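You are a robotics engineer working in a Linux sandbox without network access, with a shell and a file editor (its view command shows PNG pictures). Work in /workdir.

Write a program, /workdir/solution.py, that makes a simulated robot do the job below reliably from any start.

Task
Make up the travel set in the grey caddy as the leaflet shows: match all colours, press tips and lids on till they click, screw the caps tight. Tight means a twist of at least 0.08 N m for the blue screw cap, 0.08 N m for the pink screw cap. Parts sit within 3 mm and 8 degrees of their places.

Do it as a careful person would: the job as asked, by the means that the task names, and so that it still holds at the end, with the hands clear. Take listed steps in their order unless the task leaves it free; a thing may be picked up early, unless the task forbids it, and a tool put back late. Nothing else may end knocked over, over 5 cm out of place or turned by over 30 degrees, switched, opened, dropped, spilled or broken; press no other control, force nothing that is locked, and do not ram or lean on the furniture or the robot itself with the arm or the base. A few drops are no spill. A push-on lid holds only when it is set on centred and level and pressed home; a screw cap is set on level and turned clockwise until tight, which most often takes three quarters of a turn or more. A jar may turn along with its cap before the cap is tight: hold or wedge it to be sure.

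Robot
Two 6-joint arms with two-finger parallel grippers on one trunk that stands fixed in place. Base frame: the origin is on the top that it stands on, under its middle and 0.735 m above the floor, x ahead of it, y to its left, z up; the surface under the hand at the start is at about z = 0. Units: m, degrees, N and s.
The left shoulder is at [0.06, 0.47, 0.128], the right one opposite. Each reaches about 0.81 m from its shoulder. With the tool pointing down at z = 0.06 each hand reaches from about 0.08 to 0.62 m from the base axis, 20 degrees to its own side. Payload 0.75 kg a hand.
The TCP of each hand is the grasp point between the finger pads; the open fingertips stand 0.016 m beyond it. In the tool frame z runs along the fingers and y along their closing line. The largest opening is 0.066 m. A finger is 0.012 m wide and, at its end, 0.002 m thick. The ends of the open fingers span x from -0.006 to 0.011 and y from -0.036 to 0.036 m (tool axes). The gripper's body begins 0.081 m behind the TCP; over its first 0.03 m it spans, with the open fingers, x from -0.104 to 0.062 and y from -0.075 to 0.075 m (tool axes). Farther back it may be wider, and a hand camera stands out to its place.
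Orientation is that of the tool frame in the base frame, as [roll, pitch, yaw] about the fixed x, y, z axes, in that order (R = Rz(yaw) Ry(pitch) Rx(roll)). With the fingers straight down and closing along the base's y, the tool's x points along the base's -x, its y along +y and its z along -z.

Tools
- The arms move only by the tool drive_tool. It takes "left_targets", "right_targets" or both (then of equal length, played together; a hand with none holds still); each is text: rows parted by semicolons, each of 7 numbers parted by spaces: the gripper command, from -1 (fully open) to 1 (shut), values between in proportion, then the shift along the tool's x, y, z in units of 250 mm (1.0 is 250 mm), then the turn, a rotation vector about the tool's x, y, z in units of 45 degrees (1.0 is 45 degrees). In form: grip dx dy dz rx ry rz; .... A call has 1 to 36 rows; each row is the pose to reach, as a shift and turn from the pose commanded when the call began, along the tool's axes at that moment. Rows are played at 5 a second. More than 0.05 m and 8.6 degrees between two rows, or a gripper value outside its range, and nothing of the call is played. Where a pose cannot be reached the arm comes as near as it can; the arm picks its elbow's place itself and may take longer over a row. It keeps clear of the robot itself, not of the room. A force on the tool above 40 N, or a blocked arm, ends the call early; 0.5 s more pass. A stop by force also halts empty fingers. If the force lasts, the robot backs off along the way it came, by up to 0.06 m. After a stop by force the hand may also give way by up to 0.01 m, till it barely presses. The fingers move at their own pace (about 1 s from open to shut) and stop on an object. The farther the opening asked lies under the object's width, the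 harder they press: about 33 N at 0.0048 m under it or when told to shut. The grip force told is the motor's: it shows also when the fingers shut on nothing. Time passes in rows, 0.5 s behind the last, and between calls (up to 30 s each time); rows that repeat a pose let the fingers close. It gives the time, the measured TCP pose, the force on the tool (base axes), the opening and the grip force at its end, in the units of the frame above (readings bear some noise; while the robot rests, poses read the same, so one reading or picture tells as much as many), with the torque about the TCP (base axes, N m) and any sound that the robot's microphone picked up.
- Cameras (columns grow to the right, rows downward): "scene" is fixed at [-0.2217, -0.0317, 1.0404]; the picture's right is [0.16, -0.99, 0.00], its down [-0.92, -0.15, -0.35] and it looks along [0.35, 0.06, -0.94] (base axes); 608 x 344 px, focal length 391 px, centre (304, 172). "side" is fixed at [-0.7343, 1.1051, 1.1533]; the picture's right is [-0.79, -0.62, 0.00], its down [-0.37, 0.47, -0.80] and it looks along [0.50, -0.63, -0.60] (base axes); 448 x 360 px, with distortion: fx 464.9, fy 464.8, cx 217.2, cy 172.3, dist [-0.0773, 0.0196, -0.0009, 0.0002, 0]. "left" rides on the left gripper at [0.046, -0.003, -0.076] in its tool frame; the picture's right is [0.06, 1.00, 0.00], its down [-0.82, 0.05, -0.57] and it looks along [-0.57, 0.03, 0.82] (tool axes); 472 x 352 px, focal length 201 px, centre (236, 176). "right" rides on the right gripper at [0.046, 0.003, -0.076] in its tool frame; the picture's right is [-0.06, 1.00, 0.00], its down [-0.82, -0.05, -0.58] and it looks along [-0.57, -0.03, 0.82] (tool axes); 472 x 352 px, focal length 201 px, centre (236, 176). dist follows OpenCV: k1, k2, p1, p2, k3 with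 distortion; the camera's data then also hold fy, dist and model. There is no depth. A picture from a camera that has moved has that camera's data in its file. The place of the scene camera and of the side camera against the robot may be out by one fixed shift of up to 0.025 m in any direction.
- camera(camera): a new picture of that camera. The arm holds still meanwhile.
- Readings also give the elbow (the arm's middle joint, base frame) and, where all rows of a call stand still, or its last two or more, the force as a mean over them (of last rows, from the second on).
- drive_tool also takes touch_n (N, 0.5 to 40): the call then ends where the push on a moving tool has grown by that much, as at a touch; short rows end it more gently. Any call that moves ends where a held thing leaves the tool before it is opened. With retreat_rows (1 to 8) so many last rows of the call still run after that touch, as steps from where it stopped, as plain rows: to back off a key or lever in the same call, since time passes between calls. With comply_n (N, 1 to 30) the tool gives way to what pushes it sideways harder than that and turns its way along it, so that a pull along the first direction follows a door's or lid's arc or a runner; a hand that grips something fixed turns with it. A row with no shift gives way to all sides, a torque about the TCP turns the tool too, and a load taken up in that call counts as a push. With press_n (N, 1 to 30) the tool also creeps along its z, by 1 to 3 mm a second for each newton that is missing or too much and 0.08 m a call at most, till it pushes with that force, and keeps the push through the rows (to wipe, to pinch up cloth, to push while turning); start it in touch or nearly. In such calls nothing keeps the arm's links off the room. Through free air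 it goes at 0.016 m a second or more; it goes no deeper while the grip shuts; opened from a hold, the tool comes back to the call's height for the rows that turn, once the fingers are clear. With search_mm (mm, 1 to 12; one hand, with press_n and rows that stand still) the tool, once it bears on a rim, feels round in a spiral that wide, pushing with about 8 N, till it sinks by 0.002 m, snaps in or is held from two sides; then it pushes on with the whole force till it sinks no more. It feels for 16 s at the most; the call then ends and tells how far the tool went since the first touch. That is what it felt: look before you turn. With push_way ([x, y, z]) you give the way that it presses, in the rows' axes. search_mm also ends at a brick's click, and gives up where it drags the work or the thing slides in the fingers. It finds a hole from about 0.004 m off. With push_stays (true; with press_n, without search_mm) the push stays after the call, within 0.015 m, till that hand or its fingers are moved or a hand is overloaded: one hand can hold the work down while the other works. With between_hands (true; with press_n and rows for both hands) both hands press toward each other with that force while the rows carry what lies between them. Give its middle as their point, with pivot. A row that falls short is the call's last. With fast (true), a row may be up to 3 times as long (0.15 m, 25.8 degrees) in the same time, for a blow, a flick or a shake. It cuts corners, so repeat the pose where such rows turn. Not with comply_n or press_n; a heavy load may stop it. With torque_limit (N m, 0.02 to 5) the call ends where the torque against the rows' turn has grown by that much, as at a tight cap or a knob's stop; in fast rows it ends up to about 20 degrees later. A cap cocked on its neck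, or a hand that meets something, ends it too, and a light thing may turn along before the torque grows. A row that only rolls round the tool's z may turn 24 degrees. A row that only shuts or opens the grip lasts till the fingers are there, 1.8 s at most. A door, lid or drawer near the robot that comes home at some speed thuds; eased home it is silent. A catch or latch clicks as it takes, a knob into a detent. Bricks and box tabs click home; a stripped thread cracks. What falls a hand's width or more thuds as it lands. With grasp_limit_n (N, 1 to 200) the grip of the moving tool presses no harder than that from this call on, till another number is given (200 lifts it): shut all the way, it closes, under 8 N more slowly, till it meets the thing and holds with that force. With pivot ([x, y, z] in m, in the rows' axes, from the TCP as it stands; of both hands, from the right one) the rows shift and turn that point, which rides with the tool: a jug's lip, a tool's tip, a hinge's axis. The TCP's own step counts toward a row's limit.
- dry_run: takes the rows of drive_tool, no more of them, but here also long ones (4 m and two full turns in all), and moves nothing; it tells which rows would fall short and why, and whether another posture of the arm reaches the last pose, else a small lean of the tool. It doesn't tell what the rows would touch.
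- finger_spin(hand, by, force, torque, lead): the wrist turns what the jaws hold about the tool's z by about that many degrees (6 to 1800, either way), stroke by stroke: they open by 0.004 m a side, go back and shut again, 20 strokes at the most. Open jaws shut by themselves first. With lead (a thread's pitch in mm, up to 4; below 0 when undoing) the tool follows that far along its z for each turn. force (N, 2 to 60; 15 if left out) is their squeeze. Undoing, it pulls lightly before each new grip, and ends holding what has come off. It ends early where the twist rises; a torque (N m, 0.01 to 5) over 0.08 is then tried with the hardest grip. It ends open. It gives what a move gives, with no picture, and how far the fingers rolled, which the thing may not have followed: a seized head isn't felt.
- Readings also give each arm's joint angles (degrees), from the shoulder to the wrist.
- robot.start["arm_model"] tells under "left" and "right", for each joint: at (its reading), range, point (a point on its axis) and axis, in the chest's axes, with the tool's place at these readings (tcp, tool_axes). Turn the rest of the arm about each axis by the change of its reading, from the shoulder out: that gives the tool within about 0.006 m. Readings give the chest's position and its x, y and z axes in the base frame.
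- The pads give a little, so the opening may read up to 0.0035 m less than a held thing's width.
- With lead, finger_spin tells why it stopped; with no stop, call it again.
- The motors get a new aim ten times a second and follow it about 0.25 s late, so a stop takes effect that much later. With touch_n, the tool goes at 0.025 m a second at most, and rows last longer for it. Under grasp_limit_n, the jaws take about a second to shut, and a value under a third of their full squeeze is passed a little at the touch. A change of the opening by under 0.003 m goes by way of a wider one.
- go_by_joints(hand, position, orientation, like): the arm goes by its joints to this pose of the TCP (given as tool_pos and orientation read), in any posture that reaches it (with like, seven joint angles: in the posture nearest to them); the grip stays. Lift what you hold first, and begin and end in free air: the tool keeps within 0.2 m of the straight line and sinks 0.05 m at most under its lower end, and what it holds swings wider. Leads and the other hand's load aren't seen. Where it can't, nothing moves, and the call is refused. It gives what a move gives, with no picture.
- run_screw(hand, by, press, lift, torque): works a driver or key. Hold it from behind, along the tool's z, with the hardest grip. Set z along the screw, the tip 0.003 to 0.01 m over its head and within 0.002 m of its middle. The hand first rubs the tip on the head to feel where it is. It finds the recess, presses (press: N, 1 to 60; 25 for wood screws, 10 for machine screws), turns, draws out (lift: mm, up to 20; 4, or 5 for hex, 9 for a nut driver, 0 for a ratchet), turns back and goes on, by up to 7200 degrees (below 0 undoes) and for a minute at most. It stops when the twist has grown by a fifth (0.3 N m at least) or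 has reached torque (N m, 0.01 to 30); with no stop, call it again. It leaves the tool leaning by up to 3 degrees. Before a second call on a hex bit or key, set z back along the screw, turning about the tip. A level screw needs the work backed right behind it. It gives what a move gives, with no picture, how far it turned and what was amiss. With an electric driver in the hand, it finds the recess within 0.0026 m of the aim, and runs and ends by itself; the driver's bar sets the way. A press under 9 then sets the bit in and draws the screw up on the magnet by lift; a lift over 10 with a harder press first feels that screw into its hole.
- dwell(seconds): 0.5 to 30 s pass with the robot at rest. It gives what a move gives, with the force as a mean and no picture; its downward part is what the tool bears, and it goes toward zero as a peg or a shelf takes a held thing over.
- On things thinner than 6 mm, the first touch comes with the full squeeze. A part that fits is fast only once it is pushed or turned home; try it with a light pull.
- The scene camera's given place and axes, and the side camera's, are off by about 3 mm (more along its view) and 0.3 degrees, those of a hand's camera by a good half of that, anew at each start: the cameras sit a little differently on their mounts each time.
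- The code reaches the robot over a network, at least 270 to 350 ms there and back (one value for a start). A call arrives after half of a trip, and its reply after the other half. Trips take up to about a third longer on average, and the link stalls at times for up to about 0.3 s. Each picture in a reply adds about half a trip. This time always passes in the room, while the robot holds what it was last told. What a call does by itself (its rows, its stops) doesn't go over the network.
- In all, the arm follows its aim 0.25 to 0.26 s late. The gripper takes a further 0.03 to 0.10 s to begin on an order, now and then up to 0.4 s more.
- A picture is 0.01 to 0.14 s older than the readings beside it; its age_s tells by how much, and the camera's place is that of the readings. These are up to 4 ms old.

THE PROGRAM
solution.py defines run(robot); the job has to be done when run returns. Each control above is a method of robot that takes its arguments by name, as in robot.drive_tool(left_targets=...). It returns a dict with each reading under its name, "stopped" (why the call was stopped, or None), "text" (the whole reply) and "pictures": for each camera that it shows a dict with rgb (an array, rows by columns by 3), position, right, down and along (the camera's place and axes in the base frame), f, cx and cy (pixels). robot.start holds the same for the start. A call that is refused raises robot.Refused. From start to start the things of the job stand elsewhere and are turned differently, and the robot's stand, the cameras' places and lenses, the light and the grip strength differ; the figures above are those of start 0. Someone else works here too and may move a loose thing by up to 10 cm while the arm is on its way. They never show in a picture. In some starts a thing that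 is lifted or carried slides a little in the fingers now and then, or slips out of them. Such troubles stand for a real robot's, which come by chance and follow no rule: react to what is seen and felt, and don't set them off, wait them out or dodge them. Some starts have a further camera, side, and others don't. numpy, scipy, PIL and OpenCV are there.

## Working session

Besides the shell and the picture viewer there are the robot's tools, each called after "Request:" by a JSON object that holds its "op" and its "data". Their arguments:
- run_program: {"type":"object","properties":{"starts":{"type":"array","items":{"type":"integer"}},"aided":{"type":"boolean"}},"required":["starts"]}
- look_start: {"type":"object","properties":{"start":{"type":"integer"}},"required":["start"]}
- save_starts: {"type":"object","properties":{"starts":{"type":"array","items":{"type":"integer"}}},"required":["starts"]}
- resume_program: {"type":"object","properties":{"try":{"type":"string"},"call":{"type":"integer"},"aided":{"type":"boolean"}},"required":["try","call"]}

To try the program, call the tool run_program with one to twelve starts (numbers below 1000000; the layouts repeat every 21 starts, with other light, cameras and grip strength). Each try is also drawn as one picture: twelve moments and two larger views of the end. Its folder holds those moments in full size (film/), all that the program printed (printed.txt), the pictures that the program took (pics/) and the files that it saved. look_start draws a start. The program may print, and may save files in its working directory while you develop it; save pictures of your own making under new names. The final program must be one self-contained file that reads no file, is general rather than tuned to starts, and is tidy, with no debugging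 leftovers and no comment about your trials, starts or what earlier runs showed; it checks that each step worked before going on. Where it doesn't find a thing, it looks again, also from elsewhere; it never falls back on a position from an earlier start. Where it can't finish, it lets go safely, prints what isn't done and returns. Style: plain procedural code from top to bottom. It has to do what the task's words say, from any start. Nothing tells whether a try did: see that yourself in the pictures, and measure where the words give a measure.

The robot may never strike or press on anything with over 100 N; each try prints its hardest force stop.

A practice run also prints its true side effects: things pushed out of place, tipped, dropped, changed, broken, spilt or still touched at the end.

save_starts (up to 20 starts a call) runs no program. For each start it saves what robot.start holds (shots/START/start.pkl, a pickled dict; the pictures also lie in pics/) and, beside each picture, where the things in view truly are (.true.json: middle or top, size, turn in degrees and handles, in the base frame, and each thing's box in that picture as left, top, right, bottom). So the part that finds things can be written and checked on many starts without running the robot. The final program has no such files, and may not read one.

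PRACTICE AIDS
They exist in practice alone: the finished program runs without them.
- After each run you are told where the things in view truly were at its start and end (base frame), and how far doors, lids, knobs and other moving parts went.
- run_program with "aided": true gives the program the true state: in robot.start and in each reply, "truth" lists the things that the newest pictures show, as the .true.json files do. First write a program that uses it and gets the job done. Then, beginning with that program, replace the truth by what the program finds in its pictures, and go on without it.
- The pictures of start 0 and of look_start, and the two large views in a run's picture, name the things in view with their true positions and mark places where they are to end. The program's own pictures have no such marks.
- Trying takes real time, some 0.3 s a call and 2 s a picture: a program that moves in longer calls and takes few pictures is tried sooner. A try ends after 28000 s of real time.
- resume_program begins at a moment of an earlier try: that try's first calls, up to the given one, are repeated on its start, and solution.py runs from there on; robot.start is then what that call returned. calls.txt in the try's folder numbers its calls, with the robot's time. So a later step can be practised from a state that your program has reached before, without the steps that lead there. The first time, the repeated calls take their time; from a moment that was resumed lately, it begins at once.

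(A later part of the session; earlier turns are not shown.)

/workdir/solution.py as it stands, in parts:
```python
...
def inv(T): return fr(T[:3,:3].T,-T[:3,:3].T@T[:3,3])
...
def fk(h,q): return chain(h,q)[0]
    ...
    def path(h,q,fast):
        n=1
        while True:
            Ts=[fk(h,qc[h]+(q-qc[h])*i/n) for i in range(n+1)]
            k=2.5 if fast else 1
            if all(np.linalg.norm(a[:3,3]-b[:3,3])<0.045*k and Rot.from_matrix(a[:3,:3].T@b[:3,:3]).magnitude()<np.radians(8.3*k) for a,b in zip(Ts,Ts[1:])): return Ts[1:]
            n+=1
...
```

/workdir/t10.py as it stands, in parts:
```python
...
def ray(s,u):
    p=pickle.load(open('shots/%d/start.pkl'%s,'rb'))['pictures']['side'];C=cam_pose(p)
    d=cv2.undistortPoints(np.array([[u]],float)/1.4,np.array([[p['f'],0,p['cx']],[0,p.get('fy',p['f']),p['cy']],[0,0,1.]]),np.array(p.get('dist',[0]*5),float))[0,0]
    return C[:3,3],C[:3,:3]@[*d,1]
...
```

```bash
mkdir -p /workdir/src; cd /workdir/src; cat > 1_geom.py <<'E'
"""Makes up the lens travel set in its caddy.

Poses are 4 x 4 matrices in the base frame, in metres; the tables of shapes are in millimetres.
"""
import cv2
import numpy as np
from scipy.optimize import least_squares
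from scipy.spatial.transform import Rotation

MM = 0.001
DEG = np.pi / 180
X, Y, Z = 0, 1, 2


# ---------------------------------------------------------------- poses

def pose(rotation=np.eye(3), position=(0, 0, 0)):
    rotation, position = np.asarray(rotation, float), np.asarray(position, float)
    result = np.zeros(np.broadcast_shapes(rotation.shape[:-2], position.shape[:-1]) + (4, 4))
    result[..., :3, :3] = rotation
    result[..., :3, 3] = position
    result[..., 3, 3] = 1
    return result


def shift(x=0, y=0, z=0):
    return pose(position=np.stack(np.broadcast_arrays(x, y, z), -1))


def turn(axis, angle):
    result = pose(position=np.zeros(np.shape(angle) + (3,)))
    i, j = (axis + 1) % 3, (axis + 2) % 3
    result[..., i, i] = result[..., j, j] = np.cos(angle)
    result[..., j, i] = np.sin(angle)
    result[..., i, j] = -np.sin(angle)
    return result


def inverse(frame):
    back = np.swapaxes(frame[..., :3, :3], -1, -2)
    return pose(back, -(back @ frame[..., :3, 3:])[..., 0])


def rotated(frame, vectors):
    return np.asarray(vectors, float) @ np.swapaxes(frame[..., :3, :3], -1, -2)


def mapped(frame, points):
    origin = frame[..., :3, 3]
    return rotated(frame, points) + (origin if np.ndim(points) == 1 else origin[..., None, :])


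def nudged(frame, step):
    """The frame shifted by step[:3] and turned about its origin by step[3:], in the outer axes."""
    step = np.asarray(step, float)
    spin = Rotation.from_rotvec(step[..., 3:].reshape(-1, 3)).as_matrix().reshape(step.shape[:-1] + (3, 3))
    return pose(spin @ frame[..., :3, :3], frame[..., :3, 3] + step[..., :3])


def offset(frame, base):
    """The step that nudges base into frame."""
    spin = Rotation.from_matrix(frame[:3, :3] @ base[:3, :3].T).as_rotvec()
    return np.r_[frame[:3, 3] - base[:3, 3], spin]


def length(vectors):
    return np.linalg.norm(vectors, axis=-1)


def unit(vectors):
    return vectors / (length(vectors)[..., None] + 1e-12)


def lean(frame):
    return np.arccos(np.clip(frame[..., 2, 2], -1, 1))


def heading(frame):
    return np.arctan2(frame[..., 1, 0] - frame[..., 0, 1], frame[..., 0, 0] + frame[..., 1, 1])


def upright(frame):
    return pose(position=frame[:3, 3]) @ turn(Z, heading(frame))


def pointing_down(x, y, z, yaw, pitch=0, roll=0):
    return shift(x, y, z) @ turn(Z, yaw * DEG) @ turn(Y, pitch * DEG) @ turn(X, roll * DEG) @ turn(Y, np.pi)


# ---------------------------------------------------------------- arms

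HANDS = ('left', 'right')
SIDE = {'left': 1.0, 'right': -1.0}
SHOULDER = {hand: np.array([0.06, 0.47 * SIDE[hand], 0.128]) for hand in HANDS}
ELBOW, FOREARM, HAND_LENGTH = (0.05955, 0.3), 0.3, 0.1998
JOINT_RANGE = np.array([[-170, -95, 14, -120, 10, -171], [170, 66, 172, 120, 123, 171]]) * DEG
TOOL_SKEW = -0.0008


def links(hand, q):
    """Frames of the upper arm, forearm, forearm end, wrist and tool."""
    q, sense = np.asarray(q, float), -SIDE[hand]
    upper = shift(*SHOULDER[hand]) @ turn(Z, sense * q[..., 0]) @ turn(Y, q[..., 1])
    fore = upper @ shift(ELBOW[0], 0, ELBOW[1]) @ turn(Y, q[..., 2])
    end = fore @ shift(z=FOREARM) @ turn(Z, sense * q[..., 3])
    wrist = end @ turn(Y, q[..., 4])
    tool = wrist @ turn(Z, sense * (q[..., 5] - TOOL_SKEW)) @ shift(z=HAND_LENGTH) @ turn(Y, TOOL_SKEW)
    return upper, fore, end, wrist, tool


def forward(hand, q):
    return links(hand, q)[4]


def backward(hand, tool):
    """Joint angles for a tool pose; NaN where it is out of reach."""
    sense = -SIDE[hand]
    wrist = tool @ turn(Y, -TOOL_SKEW) @ shift(z=-HAND_LENGTH)
    at = wrist[..., :3, 3] - SHOULDER[hand]
    bearing, radius = np.arctan2(at[..., 1], at[..., 0]), length(at[..., :2])
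    upper, crook = np.hypot(*ELBOW), np.arctan2(*ELBOW)
    cosine = (length(at) ** 2 - upper ** 2 - FOREARM ** 2) / (2 * upper * FOREARM)
    bend = np.arccos(np.where(abs(cosine) <= 1, cosine, np.nan))
    q1 = np.arctan2(radius, at[..., 2]) - np.arctan2(FOREARM * np.sin(bend), upper + FOREARM * cosine) - crook
    rest = inverse(turn(Z, bearing) @ turn(Y, q1 + bend + crook)) @ wrist
    return np.stack([sense * bearing, q1, bend + crook, sense * np.arctan2(rest[..., 1, 2], rest[..., 0, 2]),
                     lean(rest), sense * np.arctan2(rest[..., 2, 1], -rest[..., 2, 0]) + TOOL_SKEW], -1)


def within_range(q, spare=0.0):
    return np.all((q >= JOINT_RANGE[0] + spare) & (q <= JOINT_RANGE[1] - spare), -1)


def joint_axes(hand, q):
    """Axis of each joint and a point on it."""
    upper, fore, end, wrist, _ = links(hand, q)
    sense = -SIDE[hand]
    axes = [np.broadcast_to([0, 0, sense], upper.shape[:-2] + (3,)), upper[..., :3, 1], fore[..., :3, 1],
            sense * fore[..., :3, 2], wrist[..., :3, 1], sense * wrist[..., :3, 2]]
    return np.stack(axes, -2), np.stack([f[..., :3, 3] for f in (upper, upper, fore, end, end, end)], -2)


def jacobian(hand, q, point):
    axes, origins = joint_axes(hand, q)
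    return np.vstack([np.cross(axes, point - origins).T, axes.T])


def weight_torques(hand, q):
    upper, fore, _, wrist, tool = links(hand, q)
    axes, origins = joint_axes(hand, q)
    torques = np.zeros(np.shape(q))
    for mass, frame, centre, last in ((0.8, upper, (0.04, 0, 0.204), 1), (0.74, fore, (0, 0, 0.18), 2),
                                      (0.12, wrist, (0, 0, 0.045), 4), (0.68, tool, (-0.02, 0, -0.1), 5)):
        moments = np.cross(mapped(frame, centre)[..., None, :] - origins, [0, 0, -9.81 * mass])
        torques += (moments * axes).sum(-1) * (np.arange(6) <= last)
    return torques
E
cat > 2_shapes.py <<'E'


# ---------------------------------------------------------------- shapes

# How an edge shows: the mix of red, green and blue that is higher on its inner side (none: any step in brightness).
EDGE_MIX = {'blue': (-1, 0, 1), 'pink': (0.8, -1.2, 0.4), 'green': (-0.7, 1.2, -0.5), 'yellow': (0.5, 0.6, -1.1),
            'wood': (1, 0, -1), 'white': (0.3, 0.3, 0.4), 'dark': (-0.35, -0.35, -0.35), 'any': (0, 0, 0)}


def piece(profile, colour=None, core=(0, 0), at=(0, 0), marks=None, solid=True, hull=True):
    """A body swept round a rounded rectangle, whose straight sides have the half lengths core.

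    The profile lists (corner radius, height[, share of the core]), outward along the bottom, up, and inward over
    the top. Its outline shows in colour; marks tells how the rims at some points of the profile show.
    """
    profile = np.array([(*point, 1)[:3] for point in profile], float)
    marks = marks or {}
    blocks = [(*at, *np.multiply(core, max(a[2], b[2]) if a[2] == b[2] else (a[2] + b[2]) / 2), a[0], b[0], a[1], b[1])
              for a, b in zip(profile, profile[1:]) if solid and b[1] > a[1]]
    if not colour and not marks:
        return {'blocks': np.reshape(blocks, (-1, 8)) * MM}
    spacing = max(3.0, max(core) / 9)
    rings, ring_marks = [], []
    for k, (a, b) in enumerate(zip(profile, profile[1:])):
        span = np.hypot(b[0] - a[0] + (b[2] - a[2]) * max(core), b[1] - a[1])
        cuts = int(np.ceil(span / spacing)) if colour else 1
        rings += [a + (b - a) * i / cuts for i in range(cuts)]
        ring_marks += [marks.get(k, '')] + [''] * (cuts - 1)
    rings = np.array(rings + [profile[-1]])
    arc = 4 if max(core) else 8 if profile[:, 0].max() > 4.5 else 4
    anchors, rays = [], []
    for quarter, signs in enumerate(((1, 1), (-1, 1), (-1, -1), (1, -1))):
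        corner, following = np.multiply(core, signs), np.multiply(core, (-signs[1], signs[0]))
        cuts = int(np.ceil(length(following - corner) / spacing))
        anchors += [corner] * arc + [corner + (following - corner) * i / cuts for i in range(cuts)]
        rays += [(quarter + i / arc) * np.pi / 2 for i in range(arc)] + [(quarter + 1) * np.pi / 2] * cuts
    rays = np.stack([np.cos(rays), np.sin(rays), np.zeros(len(rays))], -1)
    grid = np.c_[anchors, np.zeros(len(rays))] * rings[:, 2, None, None] + rays * rings[:, 0, None, None] * (1 + 0.2 / arc ** 2)
    grid = (grid + np.c_[np.tile(at, (len(rings), 1)), rings[:, 1]][:, None]) * MM
    ahead = np.roll(grid, -1, 1)
    areas = np.cross(ahead[1:] - grid[:-1], grid[1:] - ahead[:-1]) / 2
    normals = unit(areas)
    rim_mix = np.array([EDGE_MIX[mark or colour or 'any'] for mark in ring_marks[1:]], float)
    rim_rule = np.array([2 if mark else 1 if colour and hull else 0 for mark in ring_marks[1:]])
    count = len(rays)
    rims = [(grid + ahead)[1:-1] / 2, (ahead - grid)[1:-1], normals[:-1], normals[1:],
            np.broadcast_to(rays, normals[1:].shape), np.repeat(rim_mix[:, None], count, 1),
            np.repeat(rim_rule[:, None, None], count, 1)]
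    sides = [(grid[1:] + grid[:-1]) / 2, grid[1:] - grid[:-1], normals, np.roll(normals, 1, 1), normals,
             np.broadcast_to(EDGE_MIX[colour or 'any'], normals.shape),
             np.full(normals.shape[:2] + (1,), 1 if colour and hull else 0)]
    edges = np.vstack([np.concatenate(columns, -1).reshape(-1, 19) for columns in (rims, sides)])
    edges = edges[(edges[:, 18] > 0) & (length(edges[:, 3:6]) > 1e-5)]
    skin = np.concatenate([(grid[1:] + grid[:-1] + ahead[1:] + ahead[:-1]) / 4, areas], -1).reshape(-1, 6)
    return {'blocks': np.reshape(blocks, (-1, 8)) * MM, 'edges': edges, 'colour': colour,
            'skin': skin[length(skin[:, 3:]) > 1e-9]}


def slab(width, depth, bottom, top, radius=0.5, at=(0, 0), **looks):
    return piece([(0, bottom, 0), (radius, bottom), (radius, top), (0, top, 0)],
                 core=(width / 2 - radius, depth / 2 - radius), at=at, **looks)


def post(radius, bottom, top, at=(0, 0), **looks):
    return slab(2 * radius, 2 * radius, bottom, top, radius, at, **looks)


def patch(width, depth, radius, height, at, mark):
    """A painted patch, or the mouth of a pocket, on a level face."""
    return piece([(radius + 0.4, height), (radius, height), (radius - 0.4, height)],
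                 core=(width / 2 - radius, depth / 2 - radius), at=at, marks={1: mark}, solid=False)


def shape(*pieces):
    """Blocks (what is solid), edges (what a fit follows) and skin (what shows in a colour) of a thing."""
    blocks = np.vstack([p['blocks'] for p in pieces])
    reach = blocks[:, 2:4] + blocks[:, 4:6].max(1, keepdims=True)
    low = np.r_[(blocks[:, :2] - reach).min(0), blocks[:, 6].min()]
    high = np.r_[(blocks[:, :2] + reach).max(0), blocks[:, 7].max()]
    result = {'blocks': blocks, 'centre': (low + high) / 2, 'half': (high - low) / 2, 'skin': {},
              'edges': np.vstack([p.get('edges', np.zeros((0, 19))) for p in pieces])}
    for colour in {p.get('colour') for p in pieces} - {None}:
        faces = np.vstack([p['skin'] for p in pieces if p.get('colour') == colour])
        total = np.cumsum(length(faces[:, 3:]))
        picks = faces[np.searchsorted(total, np.sort(np.arange(1, 241) * 0.6180339 % 1) * total[-1])]
        result['skin'][colour] = np.c_[picks[:, :3], unit(picks[:, 3:]) * total[-1] / len(picks)]
    return result


CADDY_TOP, BOARD_TOP = 28, 8
POCKETS = {'blue bottle': (-56, 24), 'pink bottle': (-2, 24), 'case': (-29, -26), 'mirror': (52, 26),
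           'applicator': (52, -24)}
DOTS = {'blue': (-56, 45, 4), 'pink': (-2, 45, 4), 'white': (-71, -26, 3.5), 'green': (13, -26, 3.5)}
WELLS = {'green lid': (17.5, 0), 'white lid': (-17.5, 0)}

SHAPES = {
    'table': shape(slab(3000, 3000, -100, 0)),
    'wall': shape(slab(3000, 200, 0, 1500)),
    'mast foot': shape(post(52, 0, 36), post(43, 36, 75), post(30, 75, 112)),
    'mast': shape(post(26, 0, 490), post(95, 520, 690, (75, 0))),
    'left base': shape(post(108, 0, 20), post(62, 20, 80), post(54, 80, 165), slab(130, 104, 0, 58, 25, (-135, 0))),
    'leaflet': shape(slab(424, 304, -160, 0, at=(0, 150))),
    'caddy': shape(slab(170, 104, 0, CADDY_TOP, 8, marks={2: 'any'}),
                   patch(26.7, 26.7, 2, CADDY_TOP, POCKETS['blue bottle'], 'dark'),
                   patch(26.7, 26.7, 2, CADDY_TOP, POCKETS['pink bottle'], 'dark'),
                   patch(71, 33, 2, CADDY_TOP, POCKETS['case'], 'dark'),
                   patch(48.8, 4.7, 1, CADDY_TOP, POCKETS['mirror'], 'dark'),
                   patch(13, 13, 6.5, CADDY_TOP, POCKETS['applicator'], 'dark'),
                   *[patch(2 * r, 2 * r, r, CADDY_TOP, (x, y), colour) for colour, (x, y, r) in DOTS.items()]),
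    'left board': shape(slab(190, 200, 0, BOARD_TOP, colour='wood'), post(9, 8, 20, (0, 65)),
                        post(8, 8, 14, (0, 12)), post(8, 8, 14, (0, -42))),
    'right board': shape(slab(170, 200, 0, BOARD_TOP, colour='wood'), slab(54, 12, 8, 22, at=(0, 66)),
                         slab(10, 24, 8, 12, at=(0, -62)), slab(10, 24, 8, 12, at=(-44, -62))),
    'case': shape(slab(70, 32, 0, 8, 6, marks={2: 'any'}),
                  *[piece([(12, 8), (12, 17), (10, 17), (10, 9)], name.split()[0], at=at) for name, at in WELLS.items()]),
    'mirror': shape(slab(48, 4, 0, 58, colour='dark')),
    'applicator': shape(piece([(0, 0), (5, 0), (5, 46), (2.5, 52), (2.5, 55), (6, 60), (0, 60)], 'yellow')),
}
SHAPES['right base'] = SHAPES['left base']
for _colour in ('blue', 'pink'):
    SHAPES[_colour + ' bottle'] = shape(
        piece([(0, 0, 0), (3, 0), (4, 1), (4, 45), (7.5, 50, 0), (7.5, 66, 0), (4.6, 66, 0), (4.6, 62, 0)], _colour,
              core=(9, 9), marks={6: 'dark'}))
    SHAPES[_colour + ' tip'] = shape(
        piece([(0, 0), (4.3, 0), (4.3, 7), (7.5, 7), (7.5, 8.5), (5.5, 8.5), (5.3, 15), (1.8, 24), (0, 24)], _colour))
    SHAPES[_colour + ' cap'] = shape(post(11.5, 0, 31, colour=_colour))
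for _colour in ('green', 'white'):
    SHAPES[_colour + ' lid'] = shape(post(14.5, 0, 12, colour=_colour))

FURNITURE = {
    'table': pose(), 'wall': shift(0, -0.695, 0), 'mast foot': pose(), 'mast': shift(0, 0, 0.105) @ turn(Y, -19 * DEG),
    'left base': shift(*SHOULDER['left'][:2], 0), 'right base': shift(*SHOULDER['right'][:2], 0),
}
LEAFLET_PANEL = shift(0, -0.0965, 0) @ turn(X, 62 * DEG)

# Where things stand now.
place = {}


def depth_outside(name, frame, points):
    """Signed distance of the points from a thing's blocks."""
    blocks = SHAPES[name]['blocks']
    local = mapped(inverse(frame), points)[..., None, :]
    dx, dy = (abs(local[..., k] - blocks[:, k]) - blocks[:, 2 + k] for k in (X, Y))
    up = np.clip((local[..., Z] - blocks[:, 6]) / (blocks[:, 7] - blocks[:, 6]), 0, 1)
    side = np.hypot(np.maximum(dx, 0), np.maximum(dy, 0)) + np.minimum(np.maximum(dx, dy), 0)
    side -= blocks[:, 4] + (blocks[:, 5] - blocks[:, 4]) * up
    dz = np.maximum(blocks[:, 6] - local[..., Z], local[..., Z] - blocks[:, 7])
    return (np.hypot(np.maximum(side, 0), np.maximum(dz, 0)) + np.minimum(np.maximum(side, dz), 0)).min(-1)


def distance(points, things, limit):
    """Distance of the points from the nearest of the things, up to the limit."""
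    flat = points.reshape(-1, 3)
    result = np.full(len(flat), limit)
    low, high = flat.min(0, initial=9), flat.max(0, initial=-9)
    for name, frame in things.items():
        middle = mapped(frame, SHAPES[name]['centre'])
        half = abs(frame[:3, :3]) @ SHAPES[name]['half'] + limit
        if (middle - half > high).any() or (middle + half < low).any():
            continue
        near = np.flatnonzero(abs(flat[:, Z] - middle[Z]) < half[Z])
        near = near[(abs(flat[near, Y] - middle[Y]) < half[Y]) & (abs(flat[near, X] - middle[X]) < half[X])]
        result[near] = np.minimum(result[near], depth_outside(name, frame, flat[near]))
    return result.reshape(points.shape[:-1])


def all_but(*names):
    return {name: frame for name, frame in place.items() if name not in names}


def finger_balls():
    """Balls (x, y beyond the pad, z, radius) that fill one finger."""
    balls = [(x, 20, -70, 14) for x in (-9, 9)]
    for back in (1, 4, 8, 13, 20, 28, 38, 50, 61):
        inner, outer = 0.09 * back, np.interp(back, (0, 10, 31, 50, 66), (2, 6.5, 15, 19, 21))
        radius = (outer - inner) / 2
        balls += [(x, inner + radius, 16 - back, radius)
                  for x in np.linspace(-2.5 - 0.36 * back + radius, 7.5 + 0.38 * back - radius, 4)]
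    return np.array(balls) * MM


FINGER_BALLS = finger_balls()
HAND_BALLS = np.array([(x, y, -92, 16) for x in (-9, 9) for y in (-63, -42, -21, 0, 21, 42, 63)]
                      + [(x, y, z, 23) for x, z in ((-86, -116), (-66, -126)) for y in (-9, 9)]
                      + [(48, 0, -78, 16), (-42, 0, -130, 18), (-6, 0, -120, 36), (0, 0, -160, 40), (0, 0, -200, 42)]) * MM
UPPER_BALLS = np.array([(0, 0, z, 32) for z in (80, 130, 180, 230)] + [(x, y, 298, 42) for x in (10, 60) for y in (-24, 24)]) * MM
FORE_BALLS = np.array([(0, 0, z, 42) for z in (50, 100, 150, 200, 250)]) * MM
E
cat > 3_move.py <<'E'


# ---------------------------------------------------------------- moving

OPEN = 0.066
STIFFNESS = np.array([43, 250, 230, 10, 55, 10.0])
FRICTION_BAND = np.array([0.3, 0.6, 0.38, 0.12, 0.12, 0.4]) * DEG
FLEX = np.array([0, -0.06, -0.06, -0.3, -0.3, 0]) * DEG

# Per hand: q (joints as read), aim (joints as commanded), width, error and flex (true joints less those read),
# mount (the camera on the tool), part (what it holds) and hold (that part's pose in the tool frame).
arms = {}
session = {}


class Trouble(Exception):
    """A step cannot go on as planned."""


def true_joints(hand, q):
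    return q + arms[hand]['error'] + arms[hand]['flex'] * weight_torques(hand, q)


def tool_pose(hand, q=None):
    return forward(hand, true_joints(hand, arms[hand]['q'] if q is None else q))


def joints_for(hand, tool):
    """The readings at which the tool truly has this pose."""
    q = backward(hand, tool)
    return q - (true_joints(hand, q - arms[hand]['error']) - (q - arms[hand]['error']))


def read_pose(reply, hand):
    return pose(Rotation.from_euler('xyz', reply[hand + '_orientation'], degrees=True).as_matrix(), reply[hand + '_tool_pos'])


def note(reply):
    for hand in HANDS:
        q = backward(hand, read_pose(reply, hand))
        coarse = np.delete(reply[hand + '_joint angles'], 2) * DEG
        arms[hand]['q'] = q if (abs(q - coarse) < 2 * DEG).all() else coarse
        arms[hand]['width'] = reply[hand + '_grip_width']
        if reply['stopped']:
            arms[hand]['aim'] = None
    return reply


def resting_aim(hand, q, way):
    """The command that brings the soft joints to rest at q when they come along the given way."""
    sag = np.array([0, -0.7 + 0.235 * weight_torques(hand, q)[1], 0.55, 0, 0, 0]) * DEG
    return q - sag + FRICTION_BAND * np.clip(way / (0.3 * DEG), -1, 1)


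def known_aim(hand):
    """Rows count from the commanded pose; where that is not known, it is set anew."""
    arm = arms[hand]
    if arm['aim'] is None:
        aim = resting_aim(hand, arm['q'], 0)
        tool = forward(hand, aim)
        angles = Rotation.from_matrix(tool[:3, :3]).as_euler('xyz', degrees=True)
        try:
            note(session['robot'].go_by_joints(hand=hand, position=tool[:3, 3].tolist(), orientation=angles.tolist()))
            arm['aim'] = aim
        except session['robot'].Refused:
            arm['aim'] = arm['q']
    return arm['aim']


def as_rows(hand, start, aims, openings):
    steps = inverse(forward(hand, start)) @ forward(hand, aims)
    grips = np.clip(1 - 2 * np.broadcast_to(openings, len(aims)) / OPEN, -1, 1)
    rows = np.c_[grips, steps[:, :3, 3] / 0.25, Rotation.from_matrix(steps[:, :3, :3]).as_rotvec(degrees=True) / 45]
    return ';'.join(' '.join('%.6f' % value for value in row) for row in rows)


def play(hand, aims, opening=None, **options):
    """Drives the hand through these commands, one a row; gives the last reply."""
    arm = arms[hand]
    if opening is not None:
        arm['opening'] = opening
    for first in range(0, len(aims), 36):
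        batch = np.array(aims[first:first + 36])
        rows = as_rows(hand, known_aim(hand), batch, arm['opening'])
        arm['aim'] = batch[-1]
        reply = note(session['robot'].drive_tool(**{hand + '_targets': rows}, **options))
        if reply['stopped']:
            arm['aim'] = arm['q']
            break
    return reply


def rows_along(hand, corners, stride, swing):
    """Commands along straight joint moves, with the tool's steps under stride and swing, easing into each corner."""
    aims = []
    for a, b in zip(corners, corners[1:]):
        share = np.linspace(0, 1, 41)
        tools = forward(hand, a + (b - a) * share[:, None])
        turns = Rotation.from_matrix(np.swapaxes(tools[:-1, :3, :3], 1, 2) @ tools[1:, :3, :3]).magnitude()
        effort = np.maximum(length(np.diff(tools[:, :3, 3], axis=0)) / stride, turns / swing)
        effort = np.r_[0, np.cumsum(np.maximum(effort, abs(b - a).max() / 40 / (1.5 * swing)) + 1e-9)]
        count = int(np.ceil(effort[-1] + 0.2))
        marks = np.r_[np.arange(1, count + 1) / count * max(effort[-1] - 0.2, 0.8 * effort[-1]), effort[-1]]
        aims += list(a + (b - a) * np.interp(marks, effort, share)[:, None])
    return aims


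def body_balls(hand, q, opening):
    """Centres and radii of balls that fill the arm; the fingers' come first."""
    upper, fore, _, _, tool = links(hand, true_joints(hand, q))
    finger = FINGER_BALLS + [0, opening / 2, 0, 0]
    groups = ((tool, np.vstack([finger, finger * [1, -1, 1, 1], HAND_BALLS])), (fore, FORE_BALLS), (upper, UPPER_BALLS))
    return (np.concatenate([mapped(frame, balls[:, :3]) for frame, balls in groups], -2),
            np.concatenate([balls[:, 3] for _, balls in groups]))


def outline_points(name):
    return np.vstack(list(SHAPES[name]['skin'].values()) + [SHAPES[name]['edges'][::6, :6]])[::5, :3]


def clearance(hand, q, opening, things, load=None, limit=0.03):
    """Least gap, up to the limit, that the arm and its load (name, pose in the tool) leave at each row of q."""
    q = np.atleast_2d(q)
    centres, radii = body_balls(hand, q, opening)
    own = hand + ' base'
    small, on_hand = radii < 0.02, 2 * len(FINGER_BALLS) + len(HAND_BALLS)
    others = {name: frame for name, frame in things.items() if name != own}
    gaps = [distance(centres[:, group], others, limit + radii[group].max()) - radii[group] for group in (small, ~small)]
    gaps.append(distance(centres[:, :on_hand], {own: place[own]}, limit + 0.045) - radii[:on_hand])
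    other = HANDS[1 - HANDS.index(hand)]
    far_centres, far_radii = body_balls(other, arms[other]['q'], arms[other]['width'])
    big, far_big = radii > 0.007, far_radii > 0.007
    gaps.append((length(centres[:, big, None] - far_centres[far_big]) - far_radii[far_big]).min(-1) - radii[big] - 0.02)
    bulk = slice(on_hand - len(HAND_BALLS), on_hand - 2)
    gaps.append((length(centres[:, bulk, None] - centres[:, None, -len(UPPER_BALLS):]) - UPPER_BALLS[:, 3]).min(-1) - radii[bulk])
    if load:
        gaps.append(distance(mapped(tool_pose(hand, q) @ load[1], outline_points(load[0])), things, limit))
    return np.minimum(np.hstack(gaps).min(1), limit)


def load_of(hand):
    return (arms[hand]['part'], arms[hand]['hold']) if arms[hand]['part'] else None


def plan_path(hand, start, goal, opening):
    """Corners of a free way in joint space, or None."""
    load = load_of(hand)
    ends = np.array([start, goal])
    end_gaps = clearance(hand, ends, opening, place, load)
    end_points = tool_pose(hand, ends)[:, :3, 3]

    def free(a, b, margin):
        count = int(np.ceil((abs(b - a) * [0.5, 0.55, 0.45, 0.25, 0.25, 0.12]).sum() / 0.015)) + 1
        q = np.linspace(a, b, count + 1)
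        away = length(tool_pose(hand, q)[:, None, :3, 3] - end_points)
        needed = np.minimum(margin, (end_gaps - 0.003 + 0.12 * away).min(1))
        return (clearance(hand, q, opening, place, load) >= needed).all()

    def raised(q, rise, back=0.0):
        tool = tool_pose(hand, q)
        inward = unit(SHOULDER[hand] - tool[:3, 3]) * [1, 1, 0]
        return joints_for(hand, shift(*(inward * back + [0, 0, rise])) @ tool)

    if free(start, goal, 0.025):
        return [start, goal]
    middle = (start + goal) / 2
    routes = [[raised(middle, rise, back)] for rise, back in ((0.05, 0), (0.1, 0.03))]
    for height, back in ((0.13, 0), (0.17, 0.02), (0.22, 0.05)):
        routes.append([raised(q, height - point[Z], back) for q, point in zip(ends, end_points) if point[Z] < height])
    rng = np.random.default_rng(0)
    for _ in range(60):
        first, second = rng.uniform(0.03, 0.14, 2)
        via = start + (goal - start) * rng.uniform(0, 1, 6) + rng.normal(0, 10 * DEG, 6) * [1, 1, 1, 0, 1, 1]
        routes.append([raised(start, first, rng.uniform(0, 0.05))] * rng.integers(2) + [raised(via, rng.uniform(0, 0.12))]
                      + [raised(goal, second, rng.uniform(0, 0.05))] * rng.integers(2))
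    for margin, some in ((0.02, routes[:20]), (0.01, routes)):
        for vias in some:
            corners = [start] + vias + [goal]
            if vias and within_range(np.array(vias)).all() and all(free(a, b, margin) for a, b in zip(corners, corners[1:])):
                return corners
    return None


def travel(hand, goal, opening=None):
    """Goes to these joint readings by a free way."""
    arm = arms[hand]
    start_aim = known_aim(hand)
    width = arm['width'] if opening is None else max(opening, arm['width'])
    corners = plan_path(hand, arm['q'], goal, width)
    if corners is None:
        raise Trouble('there is no free way for the %s arm' % hand)
    aims = [start_aim] + [resting_aim(hand, b, b - a) for a, b in zip(corners, corners[1:])]
    reply = play(hand, rows_along(hand, aims, 0.075, 19 * DEG), opening, fast=True)
    if reply['stopped']:
        raise Trouble('the %s arm was stopped on its way: %s' % (hand, reply['stopped']))


def home(hand):
    return joints_for(hand, pointing_down(0.19, 0.33 * SIDE[hand], 0.2, -45 * SIDE[hand]))
E
cd ..; cat > build.sh <<'E'
#!/bin/bash
# usage: build.sh [extra files]  -> solution.py
cd /workdir; cat src/[0-9]_*.py "$@" > solution.py; python -m py_compile solution.py && wc -l solution.py
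E
chmod +x build.sh; ./build.sh; cat > t11.py <<'E'
import time;t=time.time()
from solution import *
print(time.time()-t)
import sys;sys.path.insert(0,'dev');import kin
q=np.array([1.2,0.3,0.9,0.2,1.5,0.7])
for h in HANDS: print(abs(forward(h,q)-kin.fk(h,q)).max(),backward(h,forward(h,q))-q)
for k,v in SHAPES.items(): print(k,len(v['blocks']),len(v['edges']),v['centre'].round(3),v['half'].round(3))
E
python t11.py
```

```text
543 solution.py
0.6353790760040283
0.0 [ 0.00000000e+00 -1.66533454e-16  2.22044605e-16  0.00000000e+00
  2.22044605e-16  0.00000000e+00]
0.0 [ 0.00000000e+00 -1.66533454e-16  2.22044605e-16  0.00000000e+00
  2.22044605e-16  0.00000000e+00]
table 1 0 [ 0.    0.   -0.05] [1.5  1.5  0.05]
wall 1 0 [0.   0.   0.75] [1.5  0.1  0.75]
mast foot 3 0 [0.    0.    0.056] [0.052 0.052 0.056]
mast 2 0 [0.072 0.    0.345] [0.098 0.095 0.345]
left base 4 0 [-0.046  0.     0.082] [0.154 0.108 0.082]
leaflet 1 0 [ 0.    0.15 -0.08] [0.212 0.152 0.08 ]
caddy 1 384 [0.    0.    0.014] [0.085 0.052 0.014]
left board 4 3608 [0.   0.   0.01] [0.095 0.1   0.01 ]
right board 4 3444 [0.    0.    0.011] [0.085 0.1   0.011]
case 3 898 [0.    0.    0.008] [0.035 0.016 0.008]
mirror 1 3550 [0.    0.    0.029] [0.024 0.002 0.029]
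applicator 4 1696 [0.   0.   0.03] [0.006 0.006 0.03 ]
right base 4 0 [-0.046  0.     0.082] [0.154 0.108 0.082]
blue bottle 4 2304 [0.    0.    0.033] [0.013 0.013 0.033]
blue tip 4 1056 [0.    0.    0.012] [0.008 0.008 0.012]
blue cap 1 1184 [0.    0.    0.016] [0.012 0.012 0.016]
pink bottle 4 2304 [0.    0.    0.033] [0.013 0.013 0.033]
pink tip 4 1056 [0.    0.    0.012] [0.008 0.008 0.012]
pink cap 1 1184 [0.    0.    0.016] [0.012 0.012 0.016]
green lid 1 864 [0.    0.    0.006] [0.014 0.014 0.006]
white lid 1 864 [0.    0.    0.006] [0.014 0.014 0.006]
```

```bash
cd /workdir/src; python - <<'E'
s=open('2_shapes.py').read()
old=s[s.index("    rim_mix = np.array"):s.index("    edges = np.vstack([np.concatenate")]
new='''    count, outlined = len(rays), bool(colour and hull)
    rim_mix = np.repeat(np.array([EDGE_MIX[mark or colour or 'any'] for mark in ring_marks[1:]], float)[:, None], count, 1)
    rim_convex = (normals[:-1] * unit(grid[2:] - grid[1:-1])).sum(-1) < -0.02
    rim_rule = np.where(np.array(ring_marks[1:])[:, None] != '', 2, rim_convex * outlined)
    before = np.roll(normals, 1, 1)
    side_rule = ((before * unit((ahead - grid)[1:] + (ahead - grid)[:-1])).sum(-1) < -0.02) * outlined
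    rims = [(grid + ahead)[1:-1] / 2, (ahead - grid)[1:-1], normals[:-1], normals[1:],
            np.broadcast_to(rays, rim_mix.shape), rim_mix, rim_rule[..., None]]
    sides = [(grid[1:] + grid[:-1]) / 2, grid[1:] - grid[:-1], normals, before, normals,
             np.broadcast_to(EDGE_MIX[colour or 'any'], normals.shape), side_rule[..., None]]
'''
s=s.replace(old,new);open('2_shapes.py','w').write(s)
E
cat > 4_see.py <<'E'


# ---------------------------------------------------------------- seeing

# A finger's outline as its hand's camera sees it: x, y beyond the pad, z.
FINGER_OUTLINE = np.array([(0.5, 0.3, 15.5), (8.5, 0.3, 15.5), (8.5, 2.3, 15.5), (27, 19, -36), (33, 90, -49), (-12, 90, -62),
                           (-12, 8, -64), (-22.7, 7.7, -56), (-23.5, 7, -51)]) * MM
# Hue (degrees), its tolerance, and the least and greatest saturation of each colour.
TINTS = {'blue': (213, 22, 0.3, 1.2), 'pink': (324, 32, 0.2, 1.2), 'green': (143, 34, 0.2, 1.2),
         'yellow': (53, 11, 0.52, 1.2), 'wood': (36, 16, 0.18, 0.62)}
RAY_STEPS = np.r_[1:10, np.geomspace(10.5, 260, 24)] * MM


def camera_pose(picture):
    u, _, v = np.linalg.svd(np.array([picture['right'], picture['down'], picture['along']], float).T)
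    return pose(u @ v, picture['position'])


def camera_of(view):
    return tool_pose(view['hand'], view['q']) @ arms[view['hand']]['mount']


def pixels(view, local):
    return local[..., :2] / np.maximum(local[..., 2:], 1e-3) * view['focal'] + view['middle']


def sample(image, at, outside=0, method=cv2.INTER_LINEAR):
    """The image's values at these pixels."""
    flat = np.clip(at, -99, 9999).reshape(-1, 2).astype(np.float32)
    padded = np.vstack([flat, np.zeros((-len(flat) % 512 + 512, 2), np.float32)]).reshape(-1, 512, 2)
    values = cv2.remap(image, padded, None, method, borderValue=(outside,) * 4)
    return values.reshape(-1, *image.shape[2:])[:len(flat)].reshape(at.shape[:-1] + image.shape[2:])


def prepare(view):
    """Works out all that follows from the picture and the present calibration."""
    arm = arms[view['hand']]
    view['camera'] = camera_of(view)
    view['tool'] = tool_pose(view['hand'], view['q'])
    view['rgb'] = view['raw'].astype(np.float32) * arm['balance']
    fingers = np.zeros(view['rgb'].shape[:2], np.uint8)
    for side in (1, -1):
        outline = (FINGER_OUTLINE + [0, view['width'] / 2, 0]) * [1, side, 1]
        cv2.fillPoly(fingers, [np.round(pixels(view, mapped(inverse(arm['mount']), outline))).astype(np.int32)], 1)
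    rim = cv2.dilate(fingers, np.ones((19, 19), np.uint8)) * (view['raw'].max(2) < 70)
    view['fingers'] = cv2.dilate(np.maximum(cv2.erode(fingers, np.ones((3, 3), np.uint8)), rim), np.ones((3, 3), np.uint8))
    view['tones'] = {}
    return view


def look(hand):
    picture = session['robot'].camera(camera=hand)['pictures'][hand]
    arm = arms[hand]
    arm['q'] = backward(hand, camera_pose(picture) @ inverse(arm['given mount']))
    return prepare({'hand': hand, 'q': arm['q'], 'width': arm['width'], 'raw': picture['rgb'], 'focal': picture['f'],
                    'middle': np.array([picture['cx'], picture['cy']]) - 0.5})


def tone(view, colour):
    """For each pixel: up to 1 where it has this colour, down to -1 where it has not."""
    if colour not in view['tones']:
        hue, saturation, value = cv2.split(cv2.cvtColor(cv2.GaussianBlur(view['rgb'], (0, 0), 0.6), cv2.COLOR_RGB2HSV))
        if colour in TINTS:
            middle, spread, least, most = TINTS[colour]
            terms = [(spread - abs((hue - middle + 180) % 360 - 180)) / 5, (saturation - least) / 0.06,
                     (most - saturation) / 0.06, (value - 35) / 15]
        else:
            plain = value[(view['fingers'] == 0) & (saturation < 0.2) & (value > 90)]
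            table = np.median(plain) if len(plain) > 500 else 190
            terms = {'white': [(value - min(1.17 * table, 240)) / 10, (0.2 - saturation) / 0.06],
                     'paper': [(value - 0.75 * table) / 15, (0.25 - saturation) / 0.06],
                     'dark': [(0.62 * table - value) / 15, (0.45 - saturation) / 0.1]}[colour]
        view['tones'][colour] = np.clip(np.min(terms, 0), -1, 1).astype(np.float32)
    return view['tones'][colour]


def behind_fingers(view, points, at):
    between = abs(mapped(inverse(view['tool']), points)[..., Y]) < view['width'] / 2 + 0.002
    covered = sample(view['fingers'], at, 2, cv2.INTER_NEAREST)
    return (covered == 2) | ((covered == 1) & ~between)


def hidden(view, points, things):
    """Whether one of the things stands between each point and the camera."""
    sight = view['camera'][:3, 3] - points
    steps = np.minimum(RAY_STEPS, length(sight)[:, None])
    return (distance(points[:, None] + unit(sight)[:, None] * steps[..., None], things, 0.0) < -0.4 * MM).any(1)


def edges_in_view(name, frame, view, things):
    """The edges of a thing that should show: points on it, pixels, outward normals, colour mixes and weights."""
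    edges = SHAPES[name]['edges']
    sight = mapped(inverse(frame), view['camera'][:3, 3]) - edges[:, :3]
    first, second = ((edges[:, k:k + 3] * sight).sum(1) > 0 for k in (6, 9))
    edges = edges[np.where(edges[:, 18] == 2, first | second, first != second)]
    outward = np.where(edges[:, 18:] == 2, edges[:, 12:15], unit(edges[:, 6:9] + edges[:, 9:12]))
    seen = inverse(view['camera']) @ frame
    at, ahead, out = (pixels(view, mapped(seen, edges[:, :3] + step)) for step in (0, edges[:, 3:6], outward * 1e-4))
    normals = unit((ahead - at)[:, ::-1] * [1, -1])
    normals *= np.where((normals * (out - at)).sum(1) < 0, -1, 1)[:, None]
    points = mapped(frame, edges[:, :3])
    keep = mapped(seen, edges[:, :3])[:, Z] > 0.02
    for step in (-2.5, 2.5):
        keep &= ~behind_fingers(view, points, at + step * normals)
    keep[keep] = ~hidden(view, points[keep], {**things, name: frame})
    return edges[keep, :3], at[keep], normals[keep], edges[keep, 15:18], np.minimum(length(ahead - at)[keep] / 2, 1.5)


def find_edges(view, at, normals, mixes, reach):
    """How far along its normal each edge truly lies, and how distinct it is there."""
    steps = np.arange(-reach - 1.5, reach + 1.6, 0.5)
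    line = at[:, None] + steps[:, None] * normals[:, None]
    along = normals[:, None, ::-1] * [0.7, -0.7]
    colours = sum(sample(view['rgb'], line + k * along, 0, cv2.INTER_CUBIC) for k in (-1, 0, 1)) / 3
    drops = (2 * (colours[:, 1:-3] - colours[:, 3:-1]) + colours[:, :-4] - colours[:, 4:]) / 4
    slope = np.where(mixes.any(1)[:, None], (drops * mixes[:, None]).sum(2), abs(drops.mean(2)))
    before, peak, after = slope[:, :-2], slope[:, 1:-1], slope[:, 2:]
    steps = steps[3:-3]
    merit = np.sqrt(np.clip(peak - 3, 0, 40)) * np.exp(-(steps / reach) ** 2) * (peak >= before) * (peak >= after)
    best = np.arange(len(at)), merit.argmax(1)
    fine = 0.25 * (before[best] - after[best]) / np.minimum(before[best] - 2 * peak[best] + after[best], -1e-6)
    return steps[best[1]] + np.clip(fine, -0.5, 0.5), np.clip(peak[best] / 14, 0, 1) * (merit[best] > 0)


def fit(name, expected, views, spread, pivot=None, start=None, reaches=(5, 3, 2, 1.5), things=None):
    """Fits a thing to the edges in the views.

    It may move from the expected pose by about spread: mm along and degrees about the axes of pivot. Gives the
    pose, the share of its edges that were found, their number, and what they tell about the move.
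    """
    pivot = pose(position=expected[:3, 3]) if pivot is None else pivot
    things = all_but(name) if things is None else things
    stiffness = np.diag(1 / (np.array(spread) * [MM, MM, MM, DEG, DEG, DEG]) ** 2)
    home_pose = inverse(pivot) @ expected
    move = pose() if start is None else inverse(pivot) @ start @ inverse(home_pose)
    for reach in reaches:
        found = []
        for view in views:
            points, at, normals, mixes, sizes = edges_in_view(name, pivot @ move @ home_pose, view, things)
            along, strength = find_edges(view, at, normals, mixes, reach)
            found.append((view, mapped(home_pose, points), at + along[:, None] * normals, normals, sizes, strength))
        for _ in range(3):
            information, pull, matched, total = np.zeros((6, 6)), np.zeros(6), 0.0, 1e-6
            for view, points, at, normals, sizes, strength in found:
                seen = inverse(view['camera']) @ pivot
                levers = rotated(move, points)
                local = mapped(seen, levers + move[:3, 3])
                misses = ((pixels(view, local) - at) * normals).sum(1)
                slopes = np.c_[normals, -(normals * local[:, :2]).sum(1) / local[:, 2]] * view['focal'] / local[:, 2:]
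                slopes = slopes @ seen[:3, :3]
                rows = np.c_[slopes, np.cross(levers, slopes)]
                weights = sizes * strength / (1 + (misses / (0.3 * reach)) ** 2) / 0.5 ** 2
                information += rows.T @ (rows * weights[:, None])
                pull += rows.T @ (weights * misses)
                matched += (sizes * (strength > 0.3) * (abs(misses) < 0.8)).sum()
                total += sizes.sum()
            move = nudged(move, -np.linalg.solve(information + stiffness, pull + stiffness @ offset(move, pose())))
    return {'pose': pivot @ move @ home_pose, 'share': matched / total, 'count': matched, 'information': information,
            'move': offset(move, pose()) / [MM, MM, MM, DEG, DEG, DEG]}
E
cd ..; ./build.sh; cat > t12.py <<'E'
from solution import *
import pickle
np.set_printoptions(precision=2,suppress=True,linewidth=170)
st=pickle.load(open('shots/0/start.pkl','rb'))
for h in HANDS:
    m=inverse(read_pose(st,h))@camera_pose(st['pictures'][h])
    arms[h]=dict(error=np.zeros(6),flex=FLEX*0,mount=m,balance=np.ones(3,np.float32),width=OPEN,part=None)
for h in HANDS: arms[h]['q']=home(h)
place.update(FURNITURE);place['leaflet']=shift(0.355,0,0)@turn(Z,-90*DEG)@LEAFLET_PANEL
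h='right';rng=np.random.default_rng(0)
base=prepare(dict(hand=h,q=arms[h]['q'],width=OPEN,raw=st['pictures'][h]['rgb'],focal=201.3,middle=np.array([235.5,175.5])))
cads=[shift(x,y,0)@turn(Z,-90*DEG) for x,y in((0.14,-0.06),(0.14,0.0),(0.16,0.05))]
def cam(x,q): return forward(h,q+x[:6]+np.r_[0,x[12:14],x[14],x[14],0]*weight_torques(h,q))@arms[h]['mount']@nudged(pose(),x[6:12])
def cadp(x,c): return nudged(c,[x[15],x[16],0,0,0,x[17]])
sg=np.r_[0.001,[0.05]*5,[0.002]*3,[0.003]*3,0.04*DEG,0.04*DEG,0.3*DEG,1,1,1]
def J(f): 
    b=f(np.zeros(18));return np.stack([offset(f(np.eye(18)[k]*1e-6),b)/1e-6 for k in range(18)],1)
C=[]
while len(C)<350:
    par=(round(rng.uniform(0.08,0.24),2),round(rng.uniform(-0.25,0.05),2),round(rng.uniform(0.13,0.26),2),15*rng.integers(-3,16),10*rng.integers(-4,3),10*rng.integers(-3,4))
    q=joints_for(h,pointing_down(*par))
    if not within_range(q,8*DEG) or clearance(h,q,OPEN,place,limit=0.05)[0]<0.04: continue
    if body_balls(h,q,OPEN)[0][:,2].min()<0.12: continue
    v=dict(base,q=q);v['camera']=camera_of(v);v['tool']=tool_pose(h,q);I=[]
    for c in cads:
        pts,at,n,mx,sz=edges_in_view('caddy',c,v,place)
        if len(pts)<200: I.append(np.zeros((18,18)));continue
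        seen=inverse(v['camera'])@c;lev=rotated(seen,pts);loc=lev+seen[:3,3];sl=np.c_[n,-(n*loc[:,:2]).sum(1)/loc[:,2]]*201/loc[:,2:];R=np.c_[sl,np.cross(lev,sl)]
        cov=np.linalg.inv(R.T@(R*sz[:,None])/0.5**2)
        Jx=J(lambda x:inverse(cam(x,q))@cadp(x,c));cov=cov+Jx[:,:6]@Jx[:,:6].T*(0.03*DEG)**2
        I.append(Jx.T@np.linalg.solve(cov,Jx))
    if sum(i.any() for i in I)>=2: C.append((par,q,np.array(I)))
tests=[joints_for(h,pointing_down(x,y,0.05,yaw)) for x,y,yaw in((0.15,-0.05,90),(0.15,0.02,0),(0.13,-0.1,180),(0.2,-0.25,0),(0.05,-0.25,90))]
JT=[np.array([J(lambda x:inverse(cadp(x,c))@cam(x,q)@nudged(pose(),-x[6:12])@inverse(arms[h]['mount'])) for q in tests]) for c in cads]
JM=np.eye(18)[6:9]
def cost(S,show=False):
    tot=0
    for k in range(3):
        P=np.linalg.inv(np.diag(1/sg**2)+sum(C[i][2][k] for i in S))
        var=np.einsum('tij,jk,tik->ti',JT[k],P,JT[k])*np.array([1e3]*3+[57.3*2]*3)**2
        tot+=var.mean(0).sum()+np.trace(JM@P@JM.T)*1e6
        if show: print(np.sqrt(var.mean(0))/[1,1,1,2,2,2],np.sqrt(np.diag(P)[6:9])*1e3,np.sqrt(np.diag(P)[:6])*57.3)
    return tot/3
for n in(4,5,6):
    S=list(range(n))
    for it in range(3):
        for j in range(n): S[j]=min(range(len(C)),key=lambda i:cost(S[:j]+[i]+S[j+1:]))
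    print(n,cost(S,True))
    for i in S: print('   ',[float(a) for a in C[i][0]],np.degrees(C[i][1]).round(),[bool(a.any()) for a in C[i][2]])
E
time python t12.py
```

```text
703 solution.py
[0.27 0.31 0.36 0.05 0.07 0.18] [0.31 0.22 0.28] [0.06 0.17 0.19 0.05 0.07 0.2 ]
[0.27 0.32 0.36 0.05 0.07 0.18] [0.3  0.25 0.3 ] [0.06 0.17 0.19 0.06 0.08 0.2 ]
[0.28 0.35 0.36 0.06 0.07 0.18] [0.29 0.28 0.32] [0.06 0.18 0.2  0.06 0.08 0.2 ]
4 0.7099520534173487
    [0.2, -0.16, 0.19, 0.0, 20.0, 20.0] [ 50.  -7. 110.  29.  76.  46.] [True, True, True]
    [0.22, -0.08, 0.16, 165.0, -30.0, -30.0] [  51.    2.  111.   46.   57. -128.] [True, True, True]
    [0.15, 0.0, 0.15, -30.0, -20.0, -10.0] [ 85.  39.  48. -14. 110. 114.] [True, True, True]
    [0.11, -0.14, 0.16, 75.0, 10.0, -20.0] [ 91.   6.  99. -16.  91.  16.] [True, True, True]
[0.2  0.23 0.3  0.04 0.06 0.17] [0.24 0.2  0.22] [0.06 0.14 0.17 0.04 0.06 0.18]
[0.2  0.25 0.3  0.04 0.06 0.17] [0.24 0.25 0.25] [0.06 0.14 0.18 0.04 0.06 0.19]
[0.22 0.27 0.3  0.04 0.06 0.17] [0.23 0.28 0.28] [0.06 0.16 0.19 0.04 0.06 0.19]
5 0.51914334006931
    [0.22, -0.08, 0.16, 165.0, -30.0, -30.0] [  51.    2.  111.   46.   57. -128.] [True, True, True]
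    [0.14, -0.22, 0.15, 75.0, 20.0, 30.0] [ 56.   1. 112.  22.  96. -17.] [True, True, True]
    [0.15, -0.06, 0.14, 180.0, -10.0, 0.0] [  73.   15.   87.   10.   80. -109.] [True, True, True]
    [0.11, -0.11, 0.15, 75.0, -20.0, -20.0] [ 96.  -4. 115. -30.  62.  37.] [True, True, True]
    [0.15, 0.0, 0.15, -30.0, -20.0, -10.0] [ 85.  39.  48. -14. 110. 114.] [True, True, True]
[0.18 0.21 0.28 0.03 0.05 0.17] [0.23 0.18 0.21] [0.06 0.12 0.16 0.04 0.04 0.18]
[0.19 0.22 0.27 0.03 0.05 0.17] [0.25 0.21 0.23] [0.06 0.12 0.16 0.04 0.04 0.18]
[0.2  0.23 0.28 0.03 0.05 0.17] [0.23 0.24 0.25] [0.06 0.13 0.16 0.04 0.05 0.18]
6 0.4491367649638052
    [0.14, -0.22, 0.15, 75.0, 20.0, 30.0] [ 56.   1. 112.  22.  96. -17.] [True, True, True]
    [0.11, -0.11, 0.15, 75.0, -20.0, -20.0] [ 96.  -4. 115. -30.  62.  37.] [True, True, True]
    [0.2, -0.0, 0.16, 165.0, -30.0, 10.0] [  63.   40.   49.   28.  107. -100.] [True, True, True]
    [0.22, -0.08, 0.16, 165.0, -30.0, -30.0] [  51.    2.  111.   46.   57. -128.] [True, True, True]
    [0.15, 0.0, 0.15, -30.0, -20.0, -10.0] [ 85.  39.  48. -14. 110. 114.] [True, True, True]
    [0.15, 0.04, 0.19, -45.0, -20.0, 30.0] [ 93.  25.  69. -35.  80. 137.] [True, True, True]
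real	0m20.687s
user	0m20.054s
sys	0m0.166s
```

```bash
cd /workdir; cat > t13.py <<'E'
exec(open('t12.py').read().split("cads=")[0])
G=np.array([(x,y,0.012) for x in np.arange(-0.08,0.45,0.02) for y in np.arange(-0.46,0.01,0.02)])
G=G[distance(G,{k:v for k,v in place.items() if k!='table'},0.02)>0.012]
def vis(par,mirror=False):
    q=joints_for(h,pointing_down(*par))
    if not within_range(q,8*DEG) or clearance(h,q,OPEN,place,limit=0.05)[0]<0.04 or body_balls(h,q,OPEN)[0][:,2].min()<0.12: return None
    v=dict(base,q=q);v['camera']=camera_of(v);v['tool']=tool_pose(h,q);P=G*[1,-1 if mirror else 1,1]
    loc=mapped(inverse(v['camera']),P);at=pixels(v,loc);ok=loc[:,2]>0.05
    for d in((8,8),(-8,8),(8,-8),(-8,-8)): ok&=sample(v['fingers'],at+d,2,cv2.INTER_NEAREST)==0
    ok[ok]=~hidden(v,P[ok],place)
    return ok*np.clip(0.28/length(loc),0,1)**2,q
fixed=[(0.15,0,0.15,-30,-20,-10),(0.11,-0.11,0.15,75,-20,-20),(0.14,-0.22,0.15,75,20,30),(0.15,-0.06,0.14,180,-10,0),(0.22,-0.08,0.16,165,-30,-30)]
c0=sum(vis(p)[0]+vis(p,True)[0] for p in fixed)
C=[]
while len(C)<700:
    par=(round(rng.uniform(0.05,0.32),2),round(rng.uniform(-0.38,-0.1),2),round(rng.uniform(0.15,0.28),2),15*rng.integers(-6,16),10*rng.integers(-1,5),10*rng.integers(-2,3))
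    r=vis(par)
    if r: C.append((par,*r))
for n in(2,3):
    S=list(range(n));cost=lambda S:np.exp(-2.5*(c0+sum(C[i][1] for i in S))).sum()
    for it in range(3):
        for j in range(n): S[j]=min(range(len(C)),key=lambda i:cost(S[:j]+[i]+S[j+1:]))
    print(n,cost(S))
    for i in S: print([float(a) for a in C[i][0]],np.degrees(C[i][2]).round())
    c=c0+sum(C[i][1] for i in S);d={(round(g[0],2),round(g[1],2)):v for g,v in zip(G,c)}
    for x in np.arange(0.44,-0.09,-0.04): print('%5.2f '%x+''.join(str(min(9,int(np.ceil(d[k]*2)))) if (k:=(round(x,2),round(y,2))) in d else ' ' for y in np.arange(0,-0.47,-0.02)))
E
time python t13.py
```

```text
2 13.785862464380706
[0.11, -0.17, 0.18, -30.0, 10.0, -20.0] [ 72.   1. 100.  13.  96.  99.]
[0.27, -0.26, 0.24, 165.0, 30.0, 20.0] [ 65.  -5. 101. -32. 100. -95.]
 0.44             233222333333
 0.40             233333333333
 0.36             333444433333
 0.32             245444333333
 0.28             556544444333
 0.24 999999976476555544444322
 0.20 999999998466557776444322
 0.16 999999999888777776444   
 0.12 9999999999999977664     
 0.08 999999999998887662      
 0.04    886999988887764      
 0.00     344457776666443     
-0.04    233333344555333333   
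-0.08 002222224422334333332   
3 5.358730803332801
[0.29, -0.24, 0.26, 210.0, 10.0, 20.0] [  58.   -7.   95.  -22.   93. -151.]
[0.27, -0.26, 0.24, 165.0, 30.0, 20.0] [ 65.  -5. 101. -32. 100. -95.]
[0.07, -0.19, 0.24, -15.0, 30.0, -20.0] [ 70.  -3.  98.  27. 108.  82.]
 0.44             233333333333
 0.40             333344343344
 0.36             444555544433
 0.32             356555444443
 0.28             667655554444
 0.24 999999999565566655555433
 0.20 999999999555568877555433
 0.16 999999999977788777554   
 0.12 9999999999999987775     
 0.08 999999999988888774      
 0.04    886777888788875      
 0.00     565566666766444     
-0.04    344444455565443333   
-0.08 223333445544455333333   
real	0m6.884s
user	0m6.947s
sys	0m0.074s
```

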